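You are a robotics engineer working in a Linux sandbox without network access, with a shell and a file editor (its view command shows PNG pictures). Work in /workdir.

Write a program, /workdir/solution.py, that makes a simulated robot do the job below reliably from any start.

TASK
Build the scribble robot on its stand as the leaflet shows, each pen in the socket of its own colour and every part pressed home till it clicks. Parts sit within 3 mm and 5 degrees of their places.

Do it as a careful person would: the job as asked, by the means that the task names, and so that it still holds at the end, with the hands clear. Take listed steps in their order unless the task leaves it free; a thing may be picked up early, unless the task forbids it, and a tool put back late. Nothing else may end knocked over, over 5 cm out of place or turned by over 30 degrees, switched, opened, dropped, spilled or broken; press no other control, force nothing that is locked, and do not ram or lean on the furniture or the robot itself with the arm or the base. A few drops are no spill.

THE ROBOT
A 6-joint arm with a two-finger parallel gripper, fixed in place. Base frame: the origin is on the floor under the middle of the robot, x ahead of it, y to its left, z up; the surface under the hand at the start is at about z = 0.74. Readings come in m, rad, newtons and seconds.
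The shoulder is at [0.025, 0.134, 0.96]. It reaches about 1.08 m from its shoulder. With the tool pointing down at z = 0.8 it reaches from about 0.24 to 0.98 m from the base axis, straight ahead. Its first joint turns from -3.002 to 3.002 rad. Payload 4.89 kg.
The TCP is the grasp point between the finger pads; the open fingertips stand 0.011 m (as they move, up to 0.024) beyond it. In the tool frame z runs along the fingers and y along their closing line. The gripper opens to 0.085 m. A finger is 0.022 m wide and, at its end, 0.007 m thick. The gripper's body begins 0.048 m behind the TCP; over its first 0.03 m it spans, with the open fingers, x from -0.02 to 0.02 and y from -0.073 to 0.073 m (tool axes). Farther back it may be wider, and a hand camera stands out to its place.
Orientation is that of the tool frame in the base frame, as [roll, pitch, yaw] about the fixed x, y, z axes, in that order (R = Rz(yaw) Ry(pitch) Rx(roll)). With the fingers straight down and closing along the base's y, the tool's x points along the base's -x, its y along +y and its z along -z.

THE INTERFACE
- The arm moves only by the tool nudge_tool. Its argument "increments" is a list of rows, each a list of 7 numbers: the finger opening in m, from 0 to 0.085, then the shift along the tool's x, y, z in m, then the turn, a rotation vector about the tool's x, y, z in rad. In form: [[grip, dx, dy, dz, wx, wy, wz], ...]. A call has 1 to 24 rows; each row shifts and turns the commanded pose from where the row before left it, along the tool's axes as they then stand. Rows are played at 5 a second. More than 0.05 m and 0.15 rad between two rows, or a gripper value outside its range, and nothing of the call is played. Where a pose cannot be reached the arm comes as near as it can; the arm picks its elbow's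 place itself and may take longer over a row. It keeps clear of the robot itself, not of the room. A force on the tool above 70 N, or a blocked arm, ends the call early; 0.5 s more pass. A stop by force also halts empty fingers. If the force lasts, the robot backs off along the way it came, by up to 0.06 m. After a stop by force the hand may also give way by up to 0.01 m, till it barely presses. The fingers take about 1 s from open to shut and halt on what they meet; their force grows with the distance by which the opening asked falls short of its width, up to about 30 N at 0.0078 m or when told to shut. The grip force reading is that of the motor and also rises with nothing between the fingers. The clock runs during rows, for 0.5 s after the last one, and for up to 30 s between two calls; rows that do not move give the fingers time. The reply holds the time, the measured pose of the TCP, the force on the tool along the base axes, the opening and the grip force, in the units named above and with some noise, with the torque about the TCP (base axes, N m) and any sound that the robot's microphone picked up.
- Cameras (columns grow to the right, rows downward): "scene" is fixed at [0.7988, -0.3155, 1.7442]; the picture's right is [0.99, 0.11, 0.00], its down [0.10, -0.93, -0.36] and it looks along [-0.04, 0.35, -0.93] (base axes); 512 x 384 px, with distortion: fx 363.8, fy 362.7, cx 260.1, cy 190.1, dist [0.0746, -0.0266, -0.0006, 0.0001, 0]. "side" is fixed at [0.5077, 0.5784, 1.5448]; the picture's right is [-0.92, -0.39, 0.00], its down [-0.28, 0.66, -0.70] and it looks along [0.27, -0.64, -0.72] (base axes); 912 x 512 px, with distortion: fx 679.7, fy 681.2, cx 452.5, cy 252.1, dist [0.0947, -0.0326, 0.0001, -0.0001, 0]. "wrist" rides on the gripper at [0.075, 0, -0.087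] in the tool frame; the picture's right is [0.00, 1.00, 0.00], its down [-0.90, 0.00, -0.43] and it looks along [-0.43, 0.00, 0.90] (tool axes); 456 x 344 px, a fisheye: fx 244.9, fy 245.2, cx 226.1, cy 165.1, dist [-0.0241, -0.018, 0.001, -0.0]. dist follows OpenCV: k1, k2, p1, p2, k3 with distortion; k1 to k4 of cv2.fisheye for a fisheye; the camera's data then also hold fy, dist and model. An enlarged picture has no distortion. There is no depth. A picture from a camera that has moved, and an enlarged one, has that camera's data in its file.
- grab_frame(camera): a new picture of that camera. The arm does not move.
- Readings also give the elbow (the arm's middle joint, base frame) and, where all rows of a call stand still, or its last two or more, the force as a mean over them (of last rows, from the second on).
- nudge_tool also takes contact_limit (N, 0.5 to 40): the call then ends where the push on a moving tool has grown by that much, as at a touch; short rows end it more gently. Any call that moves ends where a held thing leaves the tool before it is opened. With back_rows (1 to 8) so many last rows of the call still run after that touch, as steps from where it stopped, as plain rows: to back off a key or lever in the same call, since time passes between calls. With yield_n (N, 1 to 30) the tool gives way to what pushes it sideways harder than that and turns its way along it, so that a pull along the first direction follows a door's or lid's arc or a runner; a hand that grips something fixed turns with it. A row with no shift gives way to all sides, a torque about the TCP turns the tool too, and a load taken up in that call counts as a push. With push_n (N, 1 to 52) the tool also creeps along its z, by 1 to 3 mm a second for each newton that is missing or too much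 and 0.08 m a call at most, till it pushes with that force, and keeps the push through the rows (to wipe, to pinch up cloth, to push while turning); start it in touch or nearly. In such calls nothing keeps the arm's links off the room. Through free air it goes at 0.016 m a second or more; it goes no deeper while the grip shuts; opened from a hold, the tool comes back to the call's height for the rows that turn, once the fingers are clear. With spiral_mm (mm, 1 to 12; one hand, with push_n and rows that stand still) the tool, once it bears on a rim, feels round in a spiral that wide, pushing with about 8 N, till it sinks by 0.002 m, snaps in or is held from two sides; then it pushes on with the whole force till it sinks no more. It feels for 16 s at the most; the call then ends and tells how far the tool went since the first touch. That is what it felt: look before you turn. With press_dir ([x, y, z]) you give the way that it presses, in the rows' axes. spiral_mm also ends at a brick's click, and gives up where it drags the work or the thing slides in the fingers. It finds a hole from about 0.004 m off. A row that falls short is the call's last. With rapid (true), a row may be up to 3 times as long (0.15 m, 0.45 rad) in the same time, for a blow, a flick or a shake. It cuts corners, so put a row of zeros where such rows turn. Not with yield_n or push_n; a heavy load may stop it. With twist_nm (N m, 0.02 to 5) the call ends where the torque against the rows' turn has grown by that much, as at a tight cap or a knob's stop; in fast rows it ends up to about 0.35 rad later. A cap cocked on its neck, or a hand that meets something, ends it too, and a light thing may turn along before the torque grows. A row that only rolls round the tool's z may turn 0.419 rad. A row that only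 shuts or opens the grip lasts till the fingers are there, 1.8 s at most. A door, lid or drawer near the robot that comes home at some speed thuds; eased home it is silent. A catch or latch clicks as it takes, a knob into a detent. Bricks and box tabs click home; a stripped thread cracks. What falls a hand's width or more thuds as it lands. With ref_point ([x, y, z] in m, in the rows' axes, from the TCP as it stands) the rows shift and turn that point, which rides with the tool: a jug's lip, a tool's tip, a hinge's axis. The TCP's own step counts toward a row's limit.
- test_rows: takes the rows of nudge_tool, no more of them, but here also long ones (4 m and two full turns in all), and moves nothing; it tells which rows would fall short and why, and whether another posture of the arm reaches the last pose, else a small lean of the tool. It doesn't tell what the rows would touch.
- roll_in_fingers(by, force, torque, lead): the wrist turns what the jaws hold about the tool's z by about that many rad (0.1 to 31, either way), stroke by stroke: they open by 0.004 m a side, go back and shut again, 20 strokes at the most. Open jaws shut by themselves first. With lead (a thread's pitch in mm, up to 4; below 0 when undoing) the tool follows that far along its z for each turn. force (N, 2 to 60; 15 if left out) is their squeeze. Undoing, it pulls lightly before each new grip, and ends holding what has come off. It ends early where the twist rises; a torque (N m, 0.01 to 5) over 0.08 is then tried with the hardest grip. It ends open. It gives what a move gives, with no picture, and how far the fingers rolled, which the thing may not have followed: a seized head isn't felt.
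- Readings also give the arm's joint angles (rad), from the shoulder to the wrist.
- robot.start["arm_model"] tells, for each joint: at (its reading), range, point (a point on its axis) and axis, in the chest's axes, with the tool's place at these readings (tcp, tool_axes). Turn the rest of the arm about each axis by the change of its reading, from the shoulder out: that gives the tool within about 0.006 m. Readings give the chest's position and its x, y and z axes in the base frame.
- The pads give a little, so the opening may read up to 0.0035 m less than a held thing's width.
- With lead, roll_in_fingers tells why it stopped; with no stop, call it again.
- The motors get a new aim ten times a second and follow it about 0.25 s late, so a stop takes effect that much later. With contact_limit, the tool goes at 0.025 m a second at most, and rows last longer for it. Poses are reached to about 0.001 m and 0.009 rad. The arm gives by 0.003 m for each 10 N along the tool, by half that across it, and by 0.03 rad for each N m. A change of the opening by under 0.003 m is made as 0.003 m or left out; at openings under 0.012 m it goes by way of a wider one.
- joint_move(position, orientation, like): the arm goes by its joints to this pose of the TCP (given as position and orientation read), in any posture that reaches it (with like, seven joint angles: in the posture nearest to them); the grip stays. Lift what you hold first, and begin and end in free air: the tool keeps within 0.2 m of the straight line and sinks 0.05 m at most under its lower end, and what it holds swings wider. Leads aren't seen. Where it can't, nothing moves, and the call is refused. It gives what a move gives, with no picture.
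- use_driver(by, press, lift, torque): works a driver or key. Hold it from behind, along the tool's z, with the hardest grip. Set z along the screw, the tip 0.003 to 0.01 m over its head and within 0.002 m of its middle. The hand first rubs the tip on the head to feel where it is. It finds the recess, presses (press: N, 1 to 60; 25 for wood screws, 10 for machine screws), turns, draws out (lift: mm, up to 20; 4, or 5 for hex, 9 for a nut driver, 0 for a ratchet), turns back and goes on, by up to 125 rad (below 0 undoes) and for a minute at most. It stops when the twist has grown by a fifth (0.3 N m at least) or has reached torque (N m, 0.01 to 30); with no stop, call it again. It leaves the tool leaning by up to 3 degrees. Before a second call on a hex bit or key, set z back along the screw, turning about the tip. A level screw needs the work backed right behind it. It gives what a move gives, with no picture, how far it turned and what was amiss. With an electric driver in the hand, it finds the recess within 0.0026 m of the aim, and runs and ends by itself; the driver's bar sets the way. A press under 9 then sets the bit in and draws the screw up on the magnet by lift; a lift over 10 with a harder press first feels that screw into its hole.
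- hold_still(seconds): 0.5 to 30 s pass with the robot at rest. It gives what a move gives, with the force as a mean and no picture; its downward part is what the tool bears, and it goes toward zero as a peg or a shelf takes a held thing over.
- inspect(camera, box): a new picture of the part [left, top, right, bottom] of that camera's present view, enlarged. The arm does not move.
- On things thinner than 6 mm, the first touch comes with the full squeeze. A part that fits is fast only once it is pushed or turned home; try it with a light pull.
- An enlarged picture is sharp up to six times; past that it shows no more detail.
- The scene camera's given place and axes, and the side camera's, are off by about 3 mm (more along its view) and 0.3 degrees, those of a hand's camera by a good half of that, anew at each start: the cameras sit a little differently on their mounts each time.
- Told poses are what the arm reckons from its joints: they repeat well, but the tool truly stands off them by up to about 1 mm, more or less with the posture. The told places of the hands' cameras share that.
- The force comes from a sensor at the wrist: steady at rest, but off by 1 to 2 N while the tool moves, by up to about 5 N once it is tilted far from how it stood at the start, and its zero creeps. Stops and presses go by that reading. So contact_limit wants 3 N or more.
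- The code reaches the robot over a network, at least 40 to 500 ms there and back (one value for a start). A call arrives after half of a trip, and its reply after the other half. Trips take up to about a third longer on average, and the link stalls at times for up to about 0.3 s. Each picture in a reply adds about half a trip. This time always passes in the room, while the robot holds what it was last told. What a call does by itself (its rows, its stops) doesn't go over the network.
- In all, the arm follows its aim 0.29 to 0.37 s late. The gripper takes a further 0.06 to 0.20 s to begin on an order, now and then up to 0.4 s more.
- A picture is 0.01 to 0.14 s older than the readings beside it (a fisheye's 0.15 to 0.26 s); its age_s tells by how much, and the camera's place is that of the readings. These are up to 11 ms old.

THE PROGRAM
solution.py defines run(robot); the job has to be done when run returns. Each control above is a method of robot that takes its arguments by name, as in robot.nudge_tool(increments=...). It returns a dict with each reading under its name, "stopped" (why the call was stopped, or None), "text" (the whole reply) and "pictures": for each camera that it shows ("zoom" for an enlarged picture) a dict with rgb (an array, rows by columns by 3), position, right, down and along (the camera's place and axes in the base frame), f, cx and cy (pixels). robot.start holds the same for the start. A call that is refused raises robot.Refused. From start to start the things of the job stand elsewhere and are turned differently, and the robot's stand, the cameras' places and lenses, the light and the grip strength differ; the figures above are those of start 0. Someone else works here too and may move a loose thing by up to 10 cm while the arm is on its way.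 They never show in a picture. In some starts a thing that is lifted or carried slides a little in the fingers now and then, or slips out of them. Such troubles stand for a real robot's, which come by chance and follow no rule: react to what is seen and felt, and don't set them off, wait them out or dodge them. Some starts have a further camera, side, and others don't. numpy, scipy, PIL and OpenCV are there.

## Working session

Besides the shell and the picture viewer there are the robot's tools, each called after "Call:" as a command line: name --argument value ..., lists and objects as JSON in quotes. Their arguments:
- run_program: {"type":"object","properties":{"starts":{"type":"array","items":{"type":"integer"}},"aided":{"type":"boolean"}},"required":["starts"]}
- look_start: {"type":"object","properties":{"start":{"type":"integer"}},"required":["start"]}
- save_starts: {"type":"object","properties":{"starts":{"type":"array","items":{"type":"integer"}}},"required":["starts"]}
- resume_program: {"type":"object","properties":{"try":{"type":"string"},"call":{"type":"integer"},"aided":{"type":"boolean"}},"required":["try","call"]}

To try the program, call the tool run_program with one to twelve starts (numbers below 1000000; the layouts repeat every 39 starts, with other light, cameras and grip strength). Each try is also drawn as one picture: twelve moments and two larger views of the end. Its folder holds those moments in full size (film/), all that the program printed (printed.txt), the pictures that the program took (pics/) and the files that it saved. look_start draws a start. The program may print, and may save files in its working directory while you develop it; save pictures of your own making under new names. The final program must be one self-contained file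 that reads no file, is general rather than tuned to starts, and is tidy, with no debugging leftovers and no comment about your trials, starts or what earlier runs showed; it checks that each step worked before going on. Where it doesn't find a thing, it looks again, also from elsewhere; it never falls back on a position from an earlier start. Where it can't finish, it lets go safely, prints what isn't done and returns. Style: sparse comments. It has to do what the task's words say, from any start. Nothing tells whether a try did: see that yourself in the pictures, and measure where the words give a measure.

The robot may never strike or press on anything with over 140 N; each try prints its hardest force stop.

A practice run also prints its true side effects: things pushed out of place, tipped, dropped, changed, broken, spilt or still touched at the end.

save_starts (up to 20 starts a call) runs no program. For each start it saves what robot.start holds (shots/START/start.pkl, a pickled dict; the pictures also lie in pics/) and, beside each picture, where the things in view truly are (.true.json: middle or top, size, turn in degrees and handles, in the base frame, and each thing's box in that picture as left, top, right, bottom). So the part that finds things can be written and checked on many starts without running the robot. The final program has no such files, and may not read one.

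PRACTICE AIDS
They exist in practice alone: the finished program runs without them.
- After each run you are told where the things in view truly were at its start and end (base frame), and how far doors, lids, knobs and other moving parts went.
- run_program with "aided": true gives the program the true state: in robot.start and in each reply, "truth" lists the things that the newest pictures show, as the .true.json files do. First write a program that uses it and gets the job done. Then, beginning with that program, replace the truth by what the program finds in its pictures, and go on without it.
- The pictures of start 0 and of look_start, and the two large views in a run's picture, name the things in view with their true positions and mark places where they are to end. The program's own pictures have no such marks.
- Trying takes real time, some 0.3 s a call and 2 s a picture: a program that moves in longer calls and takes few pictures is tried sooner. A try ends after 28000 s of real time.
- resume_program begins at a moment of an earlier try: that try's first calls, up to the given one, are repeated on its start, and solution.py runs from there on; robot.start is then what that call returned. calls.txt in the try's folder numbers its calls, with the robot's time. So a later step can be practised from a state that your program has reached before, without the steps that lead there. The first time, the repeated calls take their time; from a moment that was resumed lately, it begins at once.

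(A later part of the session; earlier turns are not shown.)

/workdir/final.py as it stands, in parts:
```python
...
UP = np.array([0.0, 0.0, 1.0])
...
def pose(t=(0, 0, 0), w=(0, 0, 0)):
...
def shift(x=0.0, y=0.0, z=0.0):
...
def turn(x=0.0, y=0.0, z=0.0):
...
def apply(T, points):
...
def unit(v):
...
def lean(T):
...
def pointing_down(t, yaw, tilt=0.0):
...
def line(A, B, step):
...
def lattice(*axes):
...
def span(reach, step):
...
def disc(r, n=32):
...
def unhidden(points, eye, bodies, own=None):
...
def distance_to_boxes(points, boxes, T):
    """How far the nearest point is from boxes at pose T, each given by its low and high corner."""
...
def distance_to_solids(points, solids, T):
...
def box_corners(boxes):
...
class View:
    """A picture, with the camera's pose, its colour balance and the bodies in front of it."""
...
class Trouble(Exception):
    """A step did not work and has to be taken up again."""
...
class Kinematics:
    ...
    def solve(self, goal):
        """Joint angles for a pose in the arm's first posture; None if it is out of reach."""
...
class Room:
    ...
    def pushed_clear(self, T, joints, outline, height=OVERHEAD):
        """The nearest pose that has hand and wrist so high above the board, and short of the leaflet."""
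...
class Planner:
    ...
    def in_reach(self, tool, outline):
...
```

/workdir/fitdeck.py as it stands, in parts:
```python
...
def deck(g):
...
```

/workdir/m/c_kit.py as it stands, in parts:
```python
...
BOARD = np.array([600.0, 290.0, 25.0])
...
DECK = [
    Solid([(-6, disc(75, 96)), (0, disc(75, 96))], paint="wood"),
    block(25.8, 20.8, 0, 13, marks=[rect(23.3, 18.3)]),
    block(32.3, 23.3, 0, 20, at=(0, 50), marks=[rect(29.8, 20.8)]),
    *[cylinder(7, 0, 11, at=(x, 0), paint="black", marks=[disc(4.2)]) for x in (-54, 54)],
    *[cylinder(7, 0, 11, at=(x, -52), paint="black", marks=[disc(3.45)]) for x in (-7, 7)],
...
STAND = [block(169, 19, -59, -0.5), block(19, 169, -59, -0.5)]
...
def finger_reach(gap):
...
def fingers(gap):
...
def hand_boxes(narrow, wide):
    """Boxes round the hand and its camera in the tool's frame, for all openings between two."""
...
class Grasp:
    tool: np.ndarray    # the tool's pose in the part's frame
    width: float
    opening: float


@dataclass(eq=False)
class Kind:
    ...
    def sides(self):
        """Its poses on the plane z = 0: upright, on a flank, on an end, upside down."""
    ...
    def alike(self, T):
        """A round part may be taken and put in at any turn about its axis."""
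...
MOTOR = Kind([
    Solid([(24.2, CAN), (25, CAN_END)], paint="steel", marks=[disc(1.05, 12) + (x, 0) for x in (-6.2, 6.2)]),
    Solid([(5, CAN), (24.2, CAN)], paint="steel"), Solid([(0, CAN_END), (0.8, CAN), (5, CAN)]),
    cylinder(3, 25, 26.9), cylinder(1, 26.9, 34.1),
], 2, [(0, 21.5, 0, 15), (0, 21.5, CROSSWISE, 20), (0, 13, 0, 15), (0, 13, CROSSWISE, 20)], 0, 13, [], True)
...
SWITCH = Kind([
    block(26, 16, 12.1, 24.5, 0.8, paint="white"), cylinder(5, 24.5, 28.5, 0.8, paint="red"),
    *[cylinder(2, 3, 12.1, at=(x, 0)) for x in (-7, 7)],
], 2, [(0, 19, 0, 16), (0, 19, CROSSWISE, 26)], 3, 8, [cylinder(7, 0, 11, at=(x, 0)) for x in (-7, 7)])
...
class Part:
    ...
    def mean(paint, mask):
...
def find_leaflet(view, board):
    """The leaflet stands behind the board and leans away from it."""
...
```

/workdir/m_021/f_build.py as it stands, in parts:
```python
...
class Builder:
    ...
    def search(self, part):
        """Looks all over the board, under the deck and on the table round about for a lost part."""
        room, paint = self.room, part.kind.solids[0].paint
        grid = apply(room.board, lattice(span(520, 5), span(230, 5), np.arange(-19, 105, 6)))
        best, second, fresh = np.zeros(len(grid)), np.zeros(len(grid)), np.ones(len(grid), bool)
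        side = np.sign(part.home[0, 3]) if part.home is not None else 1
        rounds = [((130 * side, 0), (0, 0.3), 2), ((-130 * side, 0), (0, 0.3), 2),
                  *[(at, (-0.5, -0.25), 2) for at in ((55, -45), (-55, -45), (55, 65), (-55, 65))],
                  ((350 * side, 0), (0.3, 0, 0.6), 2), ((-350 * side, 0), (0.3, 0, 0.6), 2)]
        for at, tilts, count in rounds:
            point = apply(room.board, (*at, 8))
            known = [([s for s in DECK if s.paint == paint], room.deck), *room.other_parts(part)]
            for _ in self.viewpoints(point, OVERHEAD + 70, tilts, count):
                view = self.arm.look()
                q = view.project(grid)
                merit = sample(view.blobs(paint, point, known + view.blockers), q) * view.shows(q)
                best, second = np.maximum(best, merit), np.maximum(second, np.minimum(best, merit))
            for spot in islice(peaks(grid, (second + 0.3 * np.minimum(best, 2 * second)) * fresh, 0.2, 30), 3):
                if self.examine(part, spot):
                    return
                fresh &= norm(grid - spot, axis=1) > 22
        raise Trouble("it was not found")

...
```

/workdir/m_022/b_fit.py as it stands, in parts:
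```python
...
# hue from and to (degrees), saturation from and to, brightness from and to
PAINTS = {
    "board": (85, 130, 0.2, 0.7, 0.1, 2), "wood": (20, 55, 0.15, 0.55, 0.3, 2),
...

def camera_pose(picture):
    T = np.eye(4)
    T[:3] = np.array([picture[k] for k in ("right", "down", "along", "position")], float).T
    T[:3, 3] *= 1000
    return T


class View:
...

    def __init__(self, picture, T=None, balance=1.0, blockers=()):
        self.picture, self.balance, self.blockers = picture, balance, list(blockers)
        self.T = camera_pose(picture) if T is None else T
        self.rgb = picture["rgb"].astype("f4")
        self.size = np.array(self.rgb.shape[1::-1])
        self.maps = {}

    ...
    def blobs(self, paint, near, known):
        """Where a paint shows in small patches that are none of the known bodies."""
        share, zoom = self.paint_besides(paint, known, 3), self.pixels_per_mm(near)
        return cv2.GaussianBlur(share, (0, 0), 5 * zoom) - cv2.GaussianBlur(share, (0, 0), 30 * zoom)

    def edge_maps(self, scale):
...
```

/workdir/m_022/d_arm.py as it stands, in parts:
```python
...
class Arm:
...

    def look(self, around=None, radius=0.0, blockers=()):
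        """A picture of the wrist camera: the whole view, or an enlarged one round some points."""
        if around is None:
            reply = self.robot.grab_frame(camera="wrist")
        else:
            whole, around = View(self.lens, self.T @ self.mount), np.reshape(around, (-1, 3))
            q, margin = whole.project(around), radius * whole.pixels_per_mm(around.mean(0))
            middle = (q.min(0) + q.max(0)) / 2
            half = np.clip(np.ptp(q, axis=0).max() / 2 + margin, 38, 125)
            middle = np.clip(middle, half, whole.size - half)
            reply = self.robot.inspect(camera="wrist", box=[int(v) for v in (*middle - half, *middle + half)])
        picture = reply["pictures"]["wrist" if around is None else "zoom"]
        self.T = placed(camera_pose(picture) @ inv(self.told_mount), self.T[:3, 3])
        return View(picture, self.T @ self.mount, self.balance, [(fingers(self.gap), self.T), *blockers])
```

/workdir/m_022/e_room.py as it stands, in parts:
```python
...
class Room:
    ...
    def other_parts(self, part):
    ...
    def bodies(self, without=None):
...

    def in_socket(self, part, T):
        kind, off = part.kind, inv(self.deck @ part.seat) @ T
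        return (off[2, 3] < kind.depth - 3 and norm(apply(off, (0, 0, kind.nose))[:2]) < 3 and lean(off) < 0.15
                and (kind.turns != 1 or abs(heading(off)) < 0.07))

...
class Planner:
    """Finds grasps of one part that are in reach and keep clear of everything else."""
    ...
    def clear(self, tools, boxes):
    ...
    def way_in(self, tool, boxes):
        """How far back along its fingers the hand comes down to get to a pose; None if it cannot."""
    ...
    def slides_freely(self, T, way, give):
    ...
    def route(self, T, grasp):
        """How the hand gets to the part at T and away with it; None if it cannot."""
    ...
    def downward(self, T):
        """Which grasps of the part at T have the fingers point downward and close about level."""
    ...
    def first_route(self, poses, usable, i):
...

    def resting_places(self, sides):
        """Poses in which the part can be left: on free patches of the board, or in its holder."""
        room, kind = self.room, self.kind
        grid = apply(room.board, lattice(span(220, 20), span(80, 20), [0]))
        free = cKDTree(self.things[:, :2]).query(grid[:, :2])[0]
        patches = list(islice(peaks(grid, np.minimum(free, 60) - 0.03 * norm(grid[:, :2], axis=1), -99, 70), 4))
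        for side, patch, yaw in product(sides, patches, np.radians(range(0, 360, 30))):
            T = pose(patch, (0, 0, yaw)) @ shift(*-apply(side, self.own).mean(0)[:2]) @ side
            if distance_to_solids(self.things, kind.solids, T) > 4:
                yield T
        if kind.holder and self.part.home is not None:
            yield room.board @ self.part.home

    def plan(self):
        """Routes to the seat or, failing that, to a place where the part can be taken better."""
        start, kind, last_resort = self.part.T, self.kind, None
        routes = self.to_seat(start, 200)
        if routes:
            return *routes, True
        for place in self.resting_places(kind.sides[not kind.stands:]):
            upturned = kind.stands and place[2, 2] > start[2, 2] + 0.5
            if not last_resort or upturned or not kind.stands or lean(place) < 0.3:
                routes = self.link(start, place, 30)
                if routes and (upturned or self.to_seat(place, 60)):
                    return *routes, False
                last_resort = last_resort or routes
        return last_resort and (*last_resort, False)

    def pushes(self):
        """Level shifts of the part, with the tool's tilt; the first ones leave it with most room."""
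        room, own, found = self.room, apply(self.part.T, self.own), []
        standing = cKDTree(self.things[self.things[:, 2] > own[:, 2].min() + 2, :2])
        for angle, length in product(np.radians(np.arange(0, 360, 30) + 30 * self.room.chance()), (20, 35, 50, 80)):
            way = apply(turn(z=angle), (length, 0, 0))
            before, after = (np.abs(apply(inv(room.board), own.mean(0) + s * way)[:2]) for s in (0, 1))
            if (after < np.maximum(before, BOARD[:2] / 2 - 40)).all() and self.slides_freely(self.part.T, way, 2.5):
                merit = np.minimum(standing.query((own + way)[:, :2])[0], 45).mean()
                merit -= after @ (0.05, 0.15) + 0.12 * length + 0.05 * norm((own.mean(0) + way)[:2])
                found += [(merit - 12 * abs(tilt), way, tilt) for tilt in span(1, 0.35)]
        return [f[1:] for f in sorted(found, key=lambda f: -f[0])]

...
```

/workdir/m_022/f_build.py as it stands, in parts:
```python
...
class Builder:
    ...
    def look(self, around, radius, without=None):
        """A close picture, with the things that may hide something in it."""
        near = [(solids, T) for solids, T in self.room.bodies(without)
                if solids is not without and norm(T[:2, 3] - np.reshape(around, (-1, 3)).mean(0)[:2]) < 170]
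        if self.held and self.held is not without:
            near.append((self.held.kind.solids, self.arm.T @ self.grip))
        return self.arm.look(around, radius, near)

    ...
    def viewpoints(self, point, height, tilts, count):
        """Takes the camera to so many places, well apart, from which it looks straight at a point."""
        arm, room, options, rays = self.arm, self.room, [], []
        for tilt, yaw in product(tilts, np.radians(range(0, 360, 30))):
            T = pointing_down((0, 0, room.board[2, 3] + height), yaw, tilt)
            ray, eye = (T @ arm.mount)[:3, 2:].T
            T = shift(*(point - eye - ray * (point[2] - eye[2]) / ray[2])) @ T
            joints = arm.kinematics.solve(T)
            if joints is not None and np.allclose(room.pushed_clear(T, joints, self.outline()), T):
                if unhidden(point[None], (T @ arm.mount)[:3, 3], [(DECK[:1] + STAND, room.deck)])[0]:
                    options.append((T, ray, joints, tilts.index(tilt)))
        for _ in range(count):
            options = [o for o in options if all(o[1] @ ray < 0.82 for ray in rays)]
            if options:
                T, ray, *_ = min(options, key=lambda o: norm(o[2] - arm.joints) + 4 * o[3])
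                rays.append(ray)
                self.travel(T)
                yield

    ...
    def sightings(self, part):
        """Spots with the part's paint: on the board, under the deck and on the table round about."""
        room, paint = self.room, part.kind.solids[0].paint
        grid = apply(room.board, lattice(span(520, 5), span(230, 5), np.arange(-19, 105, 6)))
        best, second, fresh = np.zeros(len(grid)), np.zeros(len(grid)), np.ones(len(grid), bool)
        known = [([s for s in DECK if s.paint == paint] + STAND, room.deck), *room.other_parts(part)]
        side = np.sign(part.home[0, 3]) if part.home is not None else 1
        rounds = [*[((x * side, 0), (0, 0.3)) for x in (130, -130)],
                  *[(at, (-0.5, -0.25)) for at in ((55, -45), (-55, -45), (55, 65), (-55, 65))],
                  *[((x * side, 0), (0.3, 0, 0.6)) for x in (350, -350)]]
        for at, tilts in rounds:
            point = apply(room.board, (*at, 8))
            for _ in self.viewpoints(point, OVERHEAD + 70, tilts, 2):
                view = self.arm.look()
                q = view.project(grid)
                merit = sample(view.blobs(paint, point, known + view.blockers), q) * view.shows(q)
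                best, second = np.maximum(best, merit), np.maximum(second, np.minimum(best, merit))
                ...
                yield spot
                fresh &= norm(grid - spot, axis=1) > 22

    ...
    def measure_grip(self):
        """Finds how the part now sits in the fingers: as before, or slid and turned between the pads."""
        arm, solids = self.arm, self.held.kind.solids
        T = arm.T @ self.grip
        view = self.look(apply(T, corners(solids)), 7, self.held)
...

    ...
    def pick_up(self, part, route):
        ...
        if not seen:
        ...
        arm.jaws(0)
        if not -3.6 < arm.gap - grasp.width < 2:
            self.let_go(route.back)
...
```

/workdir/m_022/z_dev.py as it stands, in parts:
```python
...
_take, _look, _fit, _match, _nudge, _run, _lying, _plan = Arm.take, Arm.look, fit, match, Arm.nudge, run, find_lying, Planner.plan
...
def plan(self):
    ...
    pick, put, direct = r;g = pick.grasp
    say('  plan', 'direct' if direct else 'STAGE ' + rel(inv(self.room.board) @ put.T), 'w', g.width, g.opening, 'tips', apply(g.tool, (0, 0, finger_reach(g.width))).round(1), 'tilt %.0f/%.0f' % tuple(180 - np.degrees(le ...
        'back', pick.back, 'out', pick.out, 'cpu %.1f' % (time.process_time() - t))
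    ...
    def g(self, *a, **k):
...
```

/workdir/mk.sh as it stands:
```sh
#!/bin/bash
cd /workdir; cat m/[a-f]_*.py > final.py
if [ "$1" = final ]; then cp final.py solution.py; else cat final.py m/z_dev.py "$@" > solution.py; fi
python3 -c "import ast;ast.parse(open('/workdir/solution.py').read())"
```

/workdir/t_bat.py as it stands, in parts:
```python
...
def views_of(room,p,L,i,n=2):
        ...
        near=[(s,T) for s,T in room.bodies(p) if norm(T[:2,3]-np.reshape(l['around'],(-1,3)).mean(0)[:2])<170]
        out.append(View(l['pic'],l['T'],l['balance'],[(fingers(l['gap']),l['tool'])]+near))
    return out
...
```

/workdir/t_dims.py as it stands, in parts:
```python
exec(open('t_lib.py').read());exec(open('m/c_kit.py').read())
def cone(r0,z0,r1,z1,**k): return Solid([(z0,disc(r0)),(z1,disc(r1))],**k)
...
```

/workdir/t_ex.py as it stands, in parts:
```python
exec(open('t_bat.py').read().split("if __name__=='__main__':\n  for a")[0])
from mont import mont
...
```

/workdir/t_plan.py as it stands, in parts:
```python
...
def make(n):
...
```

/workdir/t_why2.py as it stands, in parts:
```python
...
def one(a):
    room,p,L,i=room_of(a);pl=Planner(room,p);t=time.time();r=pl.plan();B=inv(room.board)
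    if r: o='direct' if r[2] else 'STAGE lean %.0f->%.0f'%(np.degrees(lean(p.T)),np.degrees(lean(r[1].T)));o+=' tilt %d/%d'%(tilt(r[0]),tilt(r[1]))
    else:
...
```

View /workdir/v/a.png

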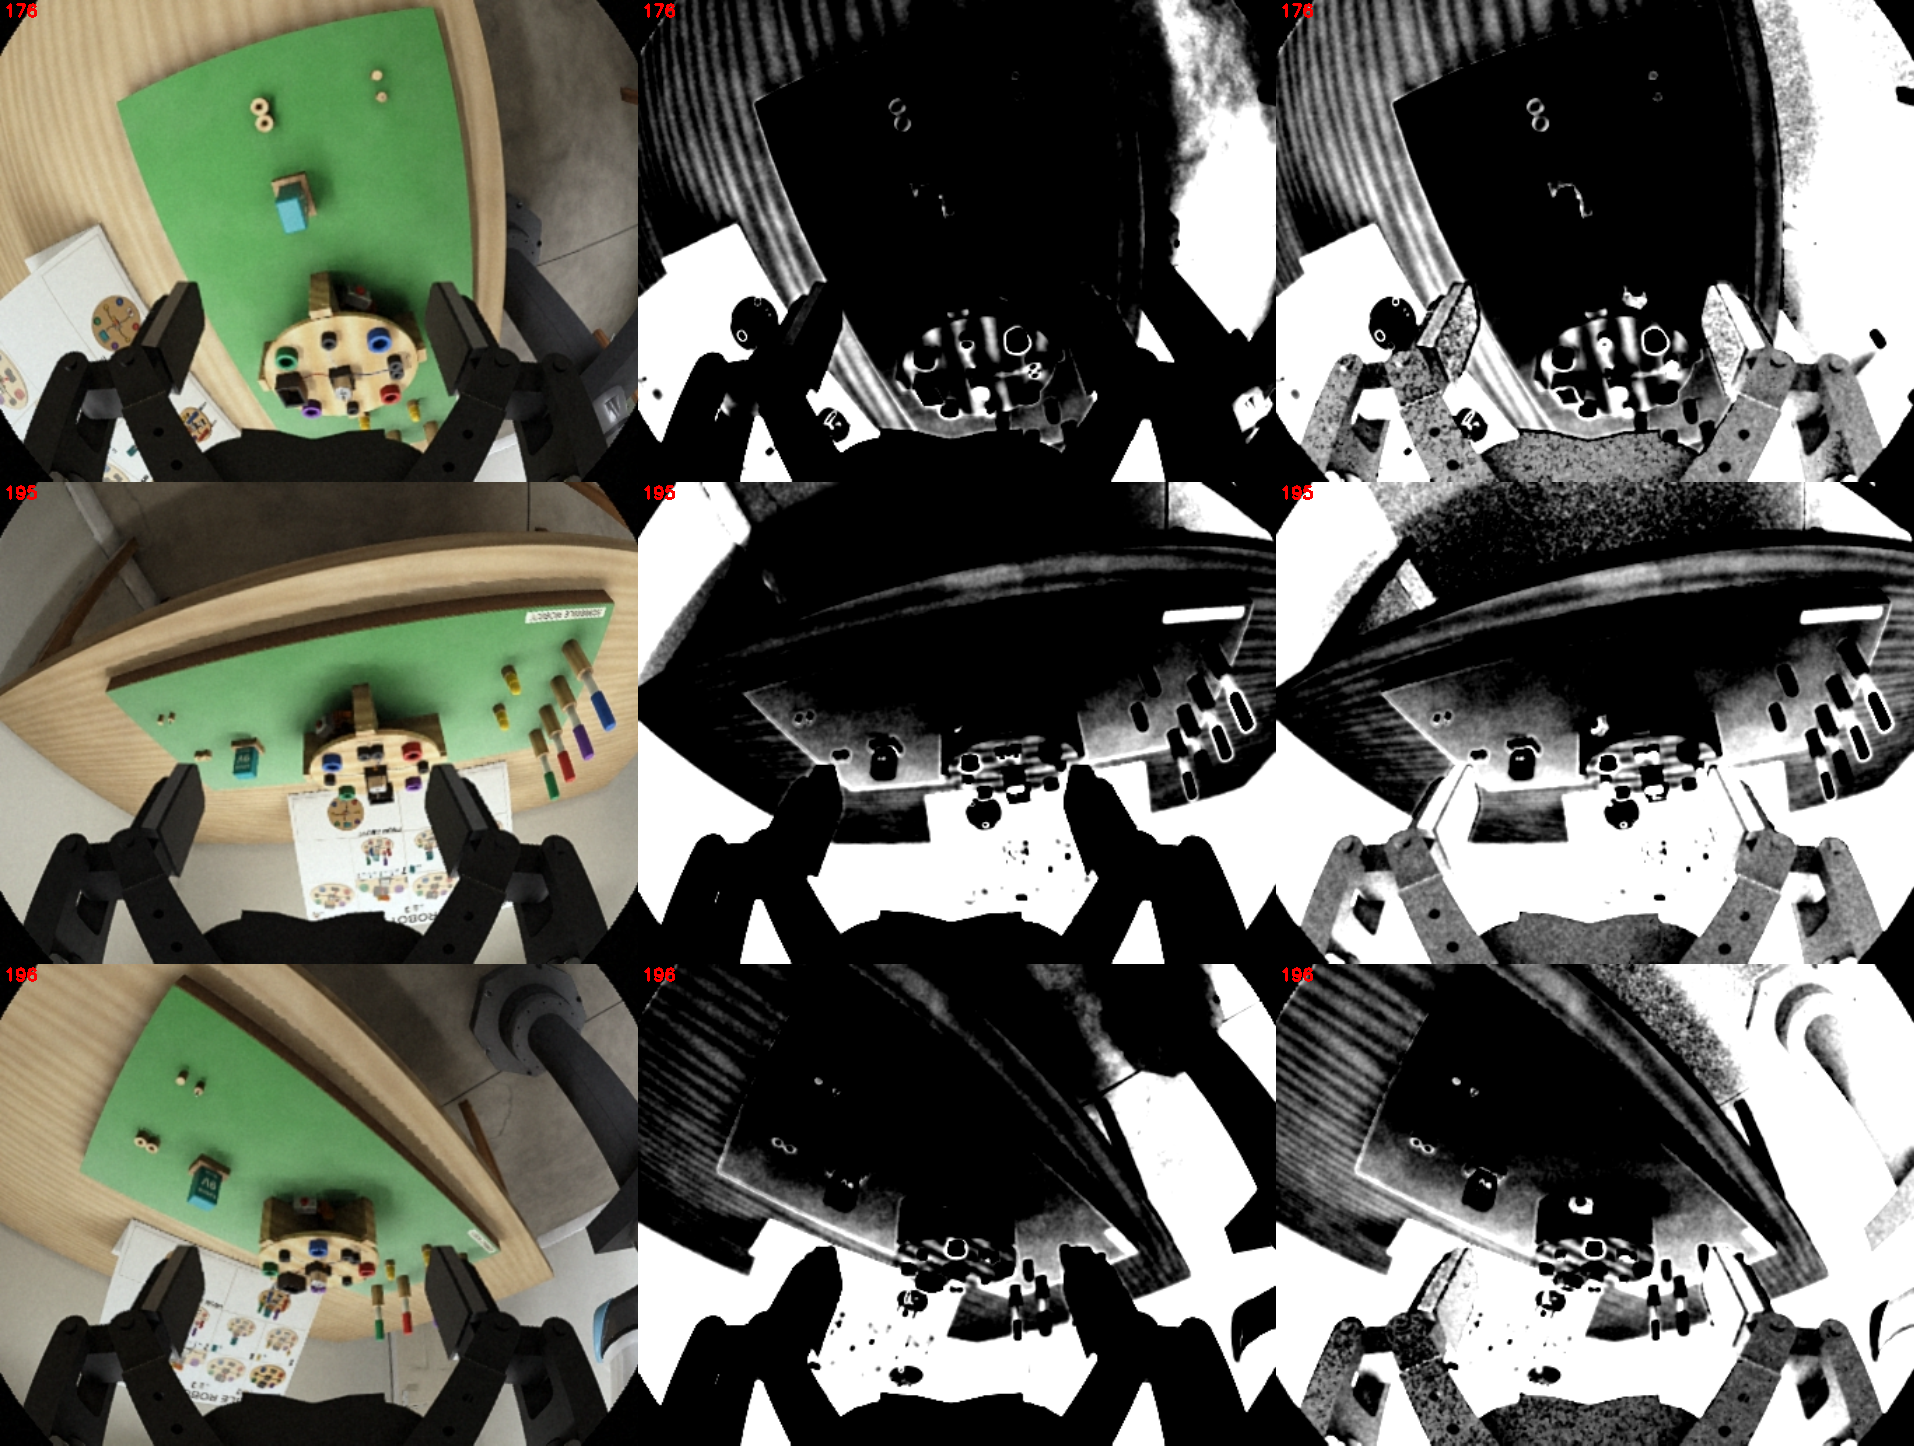

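```bash
cd /workdir; export OMP_NUM_THREADS=1 OPENBLAS_NUM_THREADS=1; python3 - <<'E'
def sub(f,a,b,n=1):
    s=open(f).read();assert s.count(a)>=1,(f,a);open(f,'w').write(s.replace(a,b) if n==0 else s.replace(a,b,n))
s=open('m/e_room.py').read()
s=s[:s.index("    def pushes(self):")]+'''    def shifts(self):
        """Level shifts of the part, first those that leave it with most room."""
        room, own, found = self.room, apply(self.part.T, self.own), []
        standing = cKDTree(self.things[self.things[:, 2] > own[:, 2].min() + 2, :2])
        for angle, length in product(np.radians(np.arange(0, 360, 30) + 30 * room.chance()), (20, 35, 50, 80)):
            way = apply(turn(z=angle), (length, 0, 0))
            ends = np.array([own.mean(0), own.mean(0) + way])
            before, after = np.abs(apply(inv(room.board), ends)[:, :2])
            shade = np.maximum(90 - norm(ends[:, :2] - room.deck[:2, 3], axis=1), 0)
            on_board = (after < np.maximum(before, BOARD[:2] / 2 - 40)).all()
            if on_board and shade[1] < shade[0] + 3 and self.slides_freely(self.part.T, way, 2.5):
                space = np.minimum(standing.query((own + way)[:, :2])[0], 45).mean() - 0.3 * shade[1]
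                found.append((space - after @ (0.05, 0.15) - 0.12 * length - 0.05 * norm(ends[1, :2]), way))
        return [way for _, way in sorted(found, key=lambda f: -f[0])]

    def fingertips(self, yaws, asides):
        """Frames of the tool, but set between its fingertips, low down in the part; the upright ones first."""
        own = apply(self.part.T, self.own)
        middles = [own.mean(0), *(apply(self.part.T, s.middle) for s in self.kind.solids if s.radius > 9)]
        for tilt, aside, yaw, middle in product(sorted(span(1.2, 0.3), key=abs), asides, yaws, middles):
            height = max(own[:, 2].min() + 2 + 11 * abs(np.sin(tilt)), middle[2] - 4)
            yield pointing_down((*middle[:2], height), yaw, tilt), apply(turn(z=yaw), aside)

    def pinches(self, ways):
        """Rough grips from any side, good enough to drag the part along."""
        own = apply(self.part.T, self.own)
        for tips, aside in self.fingertips(np.radians(range(0, 360, 15)), [(x, 0, 0) for x in (0, 5, -5, 10, -10)]):
            x, y, z = apply(inv(shift(*aside) @ tips), own).T
            covered, firmly = y[(np.abs(x) < 11) & (z < 0)], y[(np.abs(x) < 9) & (z < -2)]
            on_button = self.kind is SWITCH and abs(tips[:3, 1] @ self.part.T[:3, 2]) > 0.5
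            if len(firmly) and 9 < np.ptp(covered) < np.ptp(firmly) + 1.5 and not on_button:
                width = np.ptp(covered)
                tool = shift(*aside) @ tips @ shift(0, covered.min() + width / 2, -finger_reach(width))
                if width < 60 and self.clear([tool], hand_boxes(width, width + 8)):
                    yield tool, width, width + 8, [way + 2 * UP for way in ways]

    def pushes(self, ways):
        """Places of the shut fingers behind the part."""
        own, boxes = apply(self.part.T, self.own), hand_boxes(0, 0)
        for way in ways:
            ahead, yaws = unit(way), np.arctan2(way[1], way[0]) + np.arange(4) * np.pi / 2
            if self.kind is SWITCH and ahead @ self.part.T[:3, 2] < -0.6:
                continue
            for tips, _ in self.fingertips(yaws, [(0, 0, 0)]):
                for aside in (0, 6, -6):
                    tool = shift(*aside * np.cross(UP, ahead)) @ tips @ shift(z=-finger_reach(0))
                    while distance_to_boxes(own, boxes, tool) < 2:
                        tool = shift(*-1.5 * ahead) @ tool
                    if distance_to_boxes(own, boxes, shift(*4 * ahead) @ tool) < 0.5:
                        yield tool, 0, 0, [way + 2 * ahead]

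    def drag(self):
        """How the hand can slide the part: its first and last pose, its way in and out, and its opening."""
        own, shifts = apply(self.part.T, self.own), self.shifts()
        for tool, width, opening, ways in chain(self.pinches(shifts), self.pushes(shifts)):
            boxes, spread = hand_boxes(width, opening), hand_boxes(opening, opening)
            back = self.way_in(tool, boxes)
            if back and min(distance_to_boxes(own, spread, S) for S in line(tool, tool @ shift(z=-back), 6)) > 0.5:
                for end in (shift(*way) @ tool for way in ways):
                    away = self.clear(line(tool, end, 6), boxes) and self.way_in(end, boxes)
                    if away:
                        return tool, end, back, away, opening
        raise Trouble("the hand cannot get at it")
'''
s=s.replace('''    def in_socket(self''','''    def gain(self, point):
        """How much a picture of a point has to be brightened: it is dark under the deck."""
        x, y, z = apply(inv(self.deck), point)
        return 2.5 if np.hypot(x, y) < 85 and z < -20 else 1.0

    def in_socket(self''')
open('m/e_room.py','w').write(s)
E
./mk.sh; cat > t_cov.py <<'E'
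import collections
exec(open('t_plan.py').read().split("if __name__")[0])
ROOMS={}
def one(seed):
    rng=np.random.default_rng(seed);n=int(rng.integers(0,39))
    if n not in ROOMS:
        room=make(n);T,sc=find_leaflet(View(pickle.load(open(f'shots/{n}/start.pkl','rb'))['pictures']['scene']),room.board);room.leaflet=(T,420) if sc>.5 else None
        for p in room.parts:
            if p.T is None: p.T=room.deck@p.seat
        ROOMS[n]=room,[p.T for p in room.parts]
    room,Ts=ROOMS[n];k=int(rng.choice([0,1,2,3,4,5,6,7,8,9],p=[.13,.13,.13,.12,.12,.13,.06,.06,.06,.06]))
    for j,(p,T) in enumerate(zip(room.parts,Ts)): p.T,p.fitted=T,j<k
    p=room.parts[k];pl=Planner(room,p);kind=p.kind
    while 1:
        side=kind.sides[rng.choice([0,1,1,2,3,4]) if kind.turns else 1]
        if kind in (SWITCH,MOTOR) and abs(side[2,2])>.9 and (kind is SWITCH or side[2,2]<0): continue
        r,a=rng.uniform(40,110),rng.uniform(0,7);T=room.board@pose((r*np.cos(a),10+r*np.sin(a),0),(0,0,rng.uniform(0,7)))@side
        if distance_to_solids(apply(T,pl.own),STAND,room.deck)>0 and distance_to_solids(pl.things,kind.solids,T)>0: break
    p.T=T;t=time.time();poses=kind.alike(T);us=np.array([pl.downward(S) for S in poses])
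    res='grasp' if any(pl.first_route(poses,us,i) for i in np.flatnonzero(us.any(0))) else None
    t1=time.time()-t;t=time.time()
    if not res:
        try: d=pl.drag();res='pinch' if d[4] else 'push'
        except Trouble: res='FAIL'
    return seed,n,p.name,r,res,apply(inv(room.deck)@T,kind.solids[0].middle)[:2].round(),t1,time.time()-t
if __name__=='__main__':
    from multiprocessing import Pool
    C=collections.defaultdict(collections.Counter)
    seeds=range(int(sys.argv[1]),int(sys.argv[2])) if len(sys.argv)==3 else map(int,sys.argv[1:])
    with Pool(2) as P:
        for seed,n,name,r,res,at,t1,t2 in P.imap(one,seeds):
            C[int(r//20*20)][res]+=1
            if res!='grasp': print(seed,n,name,at,res,'%.0fs %.0fs'%(t1,t2),flush=True)
    for k in sorted(C): print(k,dict(C[k]))
E
timeout 570 python3 t_cov.py 0 100
```

```text
2 32 switch [78. 58.] FAIL 1s 24s
4 28 second lamp [91. 58.] FAIL 1s 30s
6 17 switch [-57.  33.] FAIL 2s 35s
10 30 weight [49. 85.] pinch 3s 1s
11 5 first lamp [92. 50.] pinch 1s 1s
14 5 switch [ 86. -23.] pinch 3s 3s
16 21 first lamp [-35.  30.] FAIL 2s 20s
17 28 weight [-67.  42.] pinch 3s 1s
20 34 first lamp [35. 29.] FAIL 2s 18s
21 11 second lamp [73. 52.] FAIL 2s 24s
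23 1 battery [34. 35.] FAIL 11s 57s
24 14 first lamp [-74. -31.] pinch 2s 1s
25 19 motor [-47.  30.] pinch 15s 14s
26 33 weight [32. 78.] FAIL 2s 14s
27 0 switch [-31.  37.] push 4s 23s
28 25 blue pen [91. 21.] pinch 8s 1s
29 36 first lamp [69. 47.] pinch 2s 1s
30 4 first lamp [-25. -39.] FAIL 2s 21s
31 21 motor [67. 46.] FAIL 4s 143s
32 34 second lamp [-42.  51.] pinch 2s 2s
34 2 green pen [ 95. -11.] pinch 6s 1s
35 4 first lamp [99. 36.] pinch 1s 1s
39 38 second lamp [-27.  42.] FAIL 2s 18s
40 21 battery [97. 43.] pinch 4s 1s
43 19 motor [-25.  89.] pinch 4s 6s
44 26 weight [60. 33.] pinch 5s 2s
47 3 battery [54. 48.] FAIL 14s 75s
48 5 second lamp [-55. -84.] pinch 1s 1s
49 1 second lamp [ 27. -31.] FAIL 3s 21s
51 14 switch [ 40. -39.] FAIL 3s 43s
52 37 second lamp [-101.   37.] pinch 1s 1s
54 12 second lamp [-28. -36.] FAIL 2s 22s
56 14 motor [  38. -102.] pinch 3s 1s
57 2 first lamp [-72.  68.] pinch 1s 1s
```

```bash
cd /workdir; export OMP_NUM_THREADS=1 OPENBLAS_NUM_THREADS=1; cat > t_cov2.py <<'E'
exec(open('t_cov.py').read().split("    p.T=T;t=time.time()")[0]+"    p.T=T;return room,p,pl,n\n")
for seed in map(int,sys.argv[1:]):
    room,p,pl,n=one(seed);C=collections.Counter();sh=pl.shifts()
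    for tool,w,o,ways in pl.pinches(sh):
        boxes=hand_boxes(w,o);outline=box_corners(boxes);tl='%.0f'%(180-np.degrees(lean(tool)))
        if (j:=room.kinematics.solve(tool)) is None: C['ik']+=1
        elif not np.allclose(room.pushed_clear(tool,j,outline,-99),tool): C['leaflet']+=1
        elif room.kinematics.solve(room.pushed_clear(tool,j,outline)) is None: C['ik above']+=1
        elif not pl.in_reach(tool,outline): C['wrist']+=1
        elif not pl.way_in(tool,boxes): C['way']+=1
        else: C['ok']+=1
    print(seed,n,p.name,p.T[:2,3],norm(p.T[:2,3]-(25,134)).round(),len(sh),dict(C),room.leaflet and apply(inv(room.board),room.leaflet[0][:3,3]))
E
timeout 570 python3 t_cov2.py 2 4 21 26 31 47 6 51 30 49 54
```

```text
2 32 switch [921.  -97.3] 925.0 23 {'ik': 8} [-128.  214.  -25.]
4 28 second lamp [966.9   3. ] 951.0 29 {'ik': 78, 'ik above': 5} [ 56. 230. -25.]
21 11 second lamp [884.2 -50.8] 879.0 22 {'ik above': 7, 'ik': 27} [110.6 212.6 -25. ]
26 33 weight [793.  -15.8] 782.0 12 {'ik': 19, 'ik above': 5} [ 33.4 236.6 -25. ]
31 21 motor [845.2 -35.6] 838.0 22 {'ik': 27} [ 42.8 235.2 -25. ]
47 3 battery [832.2 -26.8] 823.0 20 {'ik above': 2, 'ik': 50} [-37.2 235.2 -25. ]
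6 17 switch [765.9 -58.5] 765.0 18 {'leaflet': 6} [-33.4 209.8 -25. ]
51 14 switch [ 812.1 -180. ] 847.0 21 {} [ 43.8 241.8 -25. ]
30 4 first lamp [649.    1.5] 638.0 18 {} [ 22.6 217.8 -25. ]
49 1 second lamp [747.  -16.6] 738.0 18 {} [-45.2 235.2 -25. ]
54 12 second lamp [745.7 -85.2] 753.0 19 {} [-64.  227.2 -25. ]
```

```bash
cd /workdir; export OMP_NUM_THREADS=1 OPENBLAS_NUM_THREADS=1; for r in runs/02[12]_*; do awk -v r=${r#runs/} '/EXAMINE/{last=$1} /NOPLAN|PUSH|cannot get/{ if (last!=p) {sub("_start","_",r); print r":"substr(last,2)}; p=last}' $r/trace.txt; done | tr '\n' ' '; grep -c PUSH runs/02[12]_*/trace.txt | tr '\n' ' '
sed -i 's/try: s,e,b,_=pl.push();o=.noplan PUSH %s %s tilt %.0f.%(/try: s,e,b,_,op=pl.drag();o="noplan open %.0f %s %s tilt %.0f"%(op,/' t_why2.py; grep drag t_why2.py
```

```text
021_2:32 021_2:119 021_2:824 021_25:79 021_25:220 021_26:108 021_26:135 021_29:66 021_29:109 021_32:56 021_4:40 021_4:85 021_4:112 021_4:141 021_5:104 021_7:32 021_7:59 021_7:114 022_2:33 022_2:36 022_2:96 022_2:99 022_2:102 022_34:91 022_34:161 022_34:342 022_5:91 runs/021_start2/trace.txt:0 runs/021_start25/trace.txt:0 runs/021_start26/trace.txt:0 runs/021_start29/trace.txt:0 runs/021_start32/trace.txt:0 runs/021_start4/trace.txt:0 runs/021_start5/trace.txt:0 runs/021_start7/trace.txt:0 runs/022_start2/trace.txt:4 runs/022_start27/trace.txt:0 runs/022_start30/trace.txt:0 runs/022_start33/trace.txt:0 runs/022_start34/trace.txt:1 runs/022_start4/trace.txt:0 runs/022_start5/trace.txt:1 runs/022_start7/trace.txt:0         try: s,e,b,_,op=pl.drag();o="noplan open %.0f %s %s tilt %.0f"%(op,apply(B@s,(0,0,24.3)).round(),apply(B@e,(0,0,24.3)).round(),180-np.degrees(lean(s)))
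```

```bash
cd /workdir; export OMP_NUM_THREADS=1 OPENBLAS_NUM_THREADS=1; timeout 570 python3 t_why2.py 021_2:32 021_2:119 021_25:79 021_25:220 021_26:108 021_26:135 021_29:66 021_29:109 021_32:56 021_4:40 021_4:85 021_4:112 021_4:141 021_5:104 021_7:32 021_7:59 021_7:114 022_2:33 022_2:36 022_2:96 022_2:99 022_2:102 022_34:91 022_34:93 022_5:91
```

```text
021_2:32 weight [ 52. -12.  65.] STAGE lean 176->180 tilt 23/20 9s
021_2:119 battery [ 4. 67. 58.] FAIL 107s
021_25:79 first lamp [-135.  153.  -18.] noplan open 33 [-139.  165.  -23.] [-159.  163.  -21.] tilt 0 1s
021_25:220 green pen [-135.  139.  -21.] FAIL 187s
021_26:108 purple pen [-54.  98.   2.] noplan open 0 [-99.  13.   6.] [-101.   35.    6.] tilt 17 85s
021_26:135 green pen [-138.  203.  -16.] STAGE lean 88->90 tilt 2/0 3s
021_29:66 battery [85. 71. 14.] noplan open 57 [84. 72.  6.] [104.  74.   8.] tilt 0 6s
021_29:109 green pen [-92.  92.   3.] noplan open 0 [-10. 148.   9.] [-29. 135.   9.] tilt 0 7s
021_32:56 first lamp [ 53. -12.  67.] noplan open 40 [52. -1. 67.] [102.   3.  69.] tilt 34 7s
021_4:40 switch [89. -8.  8.] STAGE lean 91->90 tilt 59/60 6s
021_4:85 battery [136.  62.  13.] STAGE lean 90->90 tilt 20/20 3s
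021_4:112 purple pen [-224.  136.    9.] direct tilt 26/60 0s
021_4:141 green pen [ 49. 108.   9.] STAGE lean 87->90 tilt 17/20 3s
021_5:104 motor [-34.  11.  53.] FAIL 270s
021_7:32 switch [234.  37.   9.] noplan open 37 [235.  41.   4.] [216.  70.   6.] tilt 17 6s
021_7:59 first lamp [-165.  -60.   17.] FAIL 17s
021_7:114 battery [195.  13.  14.] noplan open 56 [185.  14.   7.] [188. -35.   9.] tilt 0 3s
022_2:33 switch [227.  38.   8.] noplan open 0 [264.  27.   8.] [190.  63.   8.] tilt 34 10s
022_2:36 switch [212.  39.   8.] noplan open 37 [215.  48.   4.] [143.  83.   6.] tilt 17 5s
022_2:96 first lamp [-91. -13.   7.] noplan open 39 [-95. -17.   2.] [-124.  -37.    4.] tilt 0 2s
022_2:99 first lamp [-95.  13.   7.] noplan open 30 [-102.   11.    2.] [-131.   -9.    4.] tilt 0 3s
022_2:102 first lamp [-93.  11.   7.] noplan open 37 [-95.  10.   2.] [-124.  -10.    4.] tilt 0 3s
022_34:91 weight [ 58. -21.   6.] noplan open 20 [ 61. -24.   8.] [133. -59.  10.] tilt 34 7s
022_34:93 weight [ 41. -27.   5.] noplan open 19 [ 41. -28.  10.] [113. -63.  12.] tilt 52 8s
022_5:91 second lamp [-94. -48.   7.] noplan open 39 [-93. -48.   2.] [-111.  -39.    4.] tilt 0 3s
```

```bash
cd /workdir; export OMP_NUM_THREADS=1 OPENBLAS_NUM_THREADS=1; cat > ed.py <<'E'
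def sub(f,a,b,n=1):
    s=open(f).read();assert s.count(a)>=1,(f,a);open(f,'w').write(s.replace(a,b) if n==0 else s.replace(a,b,n))
E
python3 - <<'E'
from ed import sub
s=open('m/e_room.py').read()
s=s[:s.index("        return last_resort and (*last_resort, False)")]+'''        routes = last_resort or self.pinch_out()
        return routes and (*routes, False)

    def fingertips(self, yaws):
        """Frames of the tool, but set between its fingertips and low down in the part; upright ones first."""
        T = self.part.T
        floor = apply(T, self.own)[:, 2].min()
        middles = apply(T, [self.own.mean(0), *(s.middle for s in self.kind.solids if s.radius > 9)])
        for tilt, yaw, (x, y, z) in product(sorted(span(1.2, 0.3), key=abs), yaws, middles):
            yield pointing_down((x, y, max(floor + 2 + 11 * abs(np.sin(tilt)), z - 4)), yaw, tilt)

    def pinches(self):
        """Rough grasps from all sides, the narrow and square ones first."""
        T, found = self.part.T, []
        for tips, along in product(self.fingertips(np.radians(range(0, 360, 15))), span(10, 5)):
            tips = inv(T) @ shift(*along * np.cross(tips[:3, 1], UP)) @ tips
            x, y, z = apply(inv(tips), self.own).T
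            covered, firmly = y[(np.abs(x) < 11) & (z < 0)], y[(np.abs(x) < 9) & (z < -2)]
            on_button = self.kind is SWITCH and abs(tips[2, 1]) > 0.5
            if len(firmly) and np.ptp(firmly) > 9 and np.ptp(covered) < 55 and not on_button:
                width = np.ptp(covered)
                tool = tips @ shift(0, covered.min() + width / 2, -finger_reach(width))
                cost = 0.05 * width + 0.4 * (width - np.ptp(firmly)) - lean(T @ tool) + 0.02 * abs(y.mean())
                found.append((cost, Grasp(tool, width, width + 8, rough=True)))
        return [grasp for _, grasp in sorted(found, key=lambda f: f[0])]

    def pinch_out(self):
        """Routes that take the part, just as it lies, to where there is more room."""
        T = self.part.T
        as_it_lies = shift(z=-apply(T, self.own)[:, 2].min()) @ T
        places = list(self.resting_places([as_it_lies], holder=False))
        for grasp in self.pinches():
            if distance_to_boxes(self.own, hand_boxes(grasp.opening, grasp.opening), grasp.tool) > 1:
                pick = self.route(T, grasp)
                put = pick and next(filter(None, (self.route(place, grasp) for place in places)), None)
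                if put:
                    return pick, put
        return None

    def shifts(self):
        """Level shifts of the part, first those that leave it with most room."""
        room, own, found = self.room, apply(self.part.T, self.own), []
        standing = cKDTree(self.things[self.things[:, 2] > own[:, 2].min() + 2, :2])
        for angle, length in product(np.radians(np.arange(0, 360, 30) + 30 * room.chance()), (20, 35, 50, 80)):
            way = apply(turn(z=angle), (length, 0, 0))
            ends = np.array([own.mean(0), own.mean(0) + way])
            before, after = np.abs(apply(inv(room.board), ends)[:, :2])
            shade = np.maximum(90 - norm(ends[:, :2] - room.deck[:2, 3], axis=1), 0)
            on_board = (after < np.maximum(before, BOARD[:2] / 2 - 40)).all()
            on_button = self.kind is SWITCH and unit(way) @ self.part.T[:3, 2] < -0.6
            if on_board and shade[1] < shade[0] + 3 and not on_button and self.slides_freely(self.part.T, way, 2.5):
                space = np.minimum(standing.query((own + way)[:, :2])[0], 45).mean() - 0.3 * shade[1]
                found.append((space - after @ (0.05, 0.15) - 0.12 * length - 0.05 * norm(ends[1, :2]), way))
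        return [way for _, way in sorted(found, key=lambda f: -f[0])]

    def push(self):
        """Where the shut fingers start and end, and how far back along them the hand comes and goes."""
        own, boxes = apply(self.part.T, self.own), hand_boxes(0, 0)
        for way in self.shifts():
            ahead = unit(way)
            for tips in self.fingertips(np.arctan2(way[1], way[0]) + np.arange(4) * np.pi / 2):
                tool = tips @ shift(z=-finger_reach(0))
                while distance_to_boxes(own, boxes, tool) < 2:
                    tool = shift(*-2 * ahead) @ tool
                end, touching = shift(*way + 3 * ahead) @ tool, shift(*4 * ahead) @ tool
                if distance_to_boxes(own, boxes, touching) < 0.5 and self.clear(line(tool, end, 6), boxes):
                    away = self.way_in(end, boxes)
                    back = away and self.way_in(tool, boxes)
                    way_down = line(tool, tool @ shift(z=-back), 6) if back else []
                    if back and min(distance_to_boxes(own, boxes, S) for S in way_down) > 0.5:
                        return tool, end, max(back, away)
        raise Trouble("the hand cannot get at it")
'''
open('m/e_room.py','w').write(s)
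sub('m/e_room.py',"return tool, end, max(back, away)","return tool, end, back, away")
sub('m/e_room.py',"def resting_places(self, sides):","def resting_places(self, sides, holder=True):")
sub('m/e_room.py',"if kind.holder and self.part.home is not None:","if holder and kind.holder and self.part.home is not None:")
sub('m/c_kit.py',"    opening: float\n","    opening: float\n    rough: bool = False     # the part will turn as the fingers close\n")
# gain
sub('m/b_fit.py','''    def __init__(self, picture, T=None, balance=1.0, blockers=()):''','''    def __init__(self, picture, T=None, balance=1.0, blockers=(), gain=1.0):''')
sub('m/b_fit.py','''self.rgb = picture["rgb"].astype("f4")''','''self.rgb = picture["rgb"].astype("f4") * gain''')
s=open('m/b_fit.py').read();a=s.index('PAINTS = {');b=s.index('def camera_pose')
import re
s=s[:a]+re.sub(r', 2\)',', 9)',s[a:b])+s[b:];open('m/b_fit.py','w').write(s)
sub('m/b_fit.py','''        return cv2.GaussianBlur(share, (0, 0), 5 * zoom) - cv2.GaussianBlur(share, (0, 0), 30 * zoom)
''','''        fine, wide = (cv2.GaussianBlur(share, (0, 0), size * zoom) for size in (5, 30))
        stripes = [np.minimum(np.roll(fine, d, (0, 1)), np.roll(fine, -d, (0, 1)))
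                   for d in disc(32 * zoom, 24)[:12].round().astype(int)]
        return fine - np.maximum(wide, np.max(stripes, 0))
''')
sub('m/b_fit.py','shows in small patches that','shows in small patches, not stripes, that')
sub('m/d_arm.py',"def look(self, around=None, radius=0.0, blockers=()):","def look(self, around=None, radius=0.0, blockers=(), gain=1.0):")
sub('m/d_arm.py',"[(fingers(self.gap), self.T), *blockers])","[(fingers(self.gap), self.T), *blockers], gain)")
sub('m/f_build.py','''        near = [(solids, T) for solids, T in self.room.bodies(without)
                if solids is not without and norm(T[:2, 3] - np.reshape(around, (-1, 3)).mean(0)[:2]) < 170]
''','''        middle = np.reshape(around, (-1, 3)).mean(0)
        near = [(solids, T) for solids, T in self.room.bodies(without)
                if solids is not without and norm(T[:2, 3] - middle[:2]) < 170]
''')
sub('m/f_build.py',"return self.arm.look(around, radius, near)","return self.arm.look(around, radius, near, self.room.gain(middle))")
sub('m/f_build.py','''                view = self.arm.look()
''','''                view = self.arm.look(gain=room.gain(point))
''')
sub('m/f_build.py','''        known = [([s for s in DECK if s.paint == paint] + STAND, room.deck), *room.other_parts(part)]''','''        known = [([s for s in DECK if s.paint == paint], room.deck), *room.other_parts(part)]''')
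sub('m/f_build.py','''        arm, solids = self.arm, self.held.kind.solids
''','''        if self.grasp.rough:
            return
        arm, solids = self.arm, self.held.kind.solids
''')
sub('m/f_build.py',"if not -3.6 < arm.gap - grasp.width < 2:","if not (5 if grasp.rough else grasp.width - 3.6) < arm.gap < grasp.width + (6 if grasp.rough else 2):")
sub('m/f_build.py','''                if unhidden(point[None], (T @ arm.mount)[:3, 3], [(DECK[:1] + STAND, room.deck)])[0]:
                    options.append((T, ray, joints, tilts.index(tilt)))''','''                shown = unhidden(round_point, (T @ arm.mount)[:3, 3], [(DECK[:1] + STAND, room.deck)])
                if shown[0]:
                    options.append((T, ray, joints, 4 * tilts.index(tilt) - 40 * shown.mean()))''')
sub('m/f_build.py',"norm(o[2] - arm.joints) + 4 * o[3])","norm(o[2] - arm.joints) + o[3])")
sub('m/f_build.py','''        arm, room, options, rays = self.arm, self.room, [], []
''','''        arm, room, options, rays = self.arm, self.room, [], []
        round_point = point + lattice([0, -10, 10], [0, -10, 10], [0, 8])
''')
sub('m/z_dev.py',"def look(self, around=None, radius=0.0, blockers=()):\n    v = _look(self, around, radius, blockers)","def look(self, around=None, radius=0.0, blockers=(), gain=1.0):\n    v = _look(self, around, radius, blockers, gain)")
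sub('m/z_dev.py',"'w', g.width, g.opening,","'ROUGH' * g.rough, 'w %.1f %.1f' % (g.width, g.opening),")
sub('t_why2.py',"s,e,b,_,op=pl.drag()","s,e,b,_=pl.push();op=0")
sub('t_why2.py',"o+=' tilt %d/%d'%(tilt(r[0]),tilt(r[1]))","o+=' tilt %d/%d'%(tilt(r[0]),tilt(r[1]))+' ROUGH w%.0f'%r[0].grasp.width*r[0].grasp.rough")
sub('t_cov.py',"""        try: d=pl.drag();res='pinch' if d[4] else 'push'
        except Trouble: res='FAIL'""","""        res='pinch' if pl.pinch_out() else 'FAIL'""")
sub('t_bat.py',"l['tool'])]+near))","l['tool'])]+near,room.gain(np.reshape(l['around'],(-1,3)).mean(0))))")
E
./mk.sh; sed -n '/^PAINTS/,/^}/p' m/b_fit.py; timeout 570 python3 t_why2.py 021_25:79 021_26:108 021_29:66 021_29:109 021_32:56 021_7:32 021_7:59 021_7:114 022_2:33 022_2:36 022_2:96 022_2:99 022_2:102 022_34:91 022_34:93 022_5:91
```

```text
PAINTS = {
    "board": (85, 130, 0.2, 0.7, 0.1, 9), "wood": (20, 55, 0.15, 0.55, 0.3, 9),
    "white": (-99, 400, -1, 0.22, 0.33, 9), "black": (-99, 400, -1, 2, -1, 0.36),
    "steel": (-99, 400, -1, 0.22, 0.33, 9),     # only where it faces up and mirrors the ceiling
    "red": (-15, 14, 0.38, 2, 0.12, 9), "orange": (14, 35, 0.54, 2, 0.15, 9),
    "yellow": (36, 62, 0.6, 2, 0.15, 9), "green": (133, 160, 0.33, 2, 0.1, 9),
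    "teal": (159, 202, 0.3, 2, 0.1, 9), "blue": (206, 240, 0.38, 2, 0.12, 9),
    "purple": (248, 305, 0.28, 2, 0.12, 9),
}
021_25:79 first lamp [-135.  153.  -18.] STAGE lean 91->91 tilt 0/0 ROUGH w25 1s
021_26:108 purple pen [-54.  98.   2.] STAGE lean 96->96 tilt 17/17 ROUGH w18 7s
021_29:66 battery [85. 71. 14.] STAGE lean 90->90 tilt 0/0 ROUGH w49 8s
021_29:109 green pen [-92.  92.   3.] STAGE lean 98->98 tilt 17/17 ROUGH w20 7s
021_32:56 first lamp [ 53. -12.  67.] STAGE lean 90->90 tilt 0/0 ROUGH w32 5s
021_7:32 switch [234.  37.   9.] STAGE lean 100->100 tilt 17/17 ROUGH w29 5s
021_7:59 first lamp [-165.  -60.   17.] STAGE lean 0->0 tilt 34/34 ROUGH w13 17s
021_7:114 battery [195.  13.  14.] STAGE lean 90->90 tilt 0/0 ROUGH w36 1s
022_2:33 switch [227.  38.   8.] STAGE lean 91->91 tilt 52/52 ROUGH w23 7s
022_2:36 switch [212.  39.   8.] STAGE lean 90->90 tilt 17/17 ROUGH w29 4s
022_2:96 first lamp [-91. -13.   7.] STAGE lean 91->91 tilt 0/0 ROUGH w25 2s
022_2:99 first lamp [-95.  13.   7.] STAGE lean 90->90 tilt 0/0 ROUGH w22 2s
022_2:102 first lamp [-93.  11.   7.] STAGE lean 90->90 tilt 0/0 ROUGH w22 2s
022_34:91 weight [ 58. -21.   6.] STAGE lean 180->180 tilt 34/34 ROUGH w12 6s
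022_34:93 weight [ 41. -27.   5.] STAGE lean 180->180 tilt 52/52 ROUGH w11 6s
022_5:91 second lamp [-94. -48.   7.] STAGE lean 90->90 tilt 0/0 ROUGH w18 2s
```

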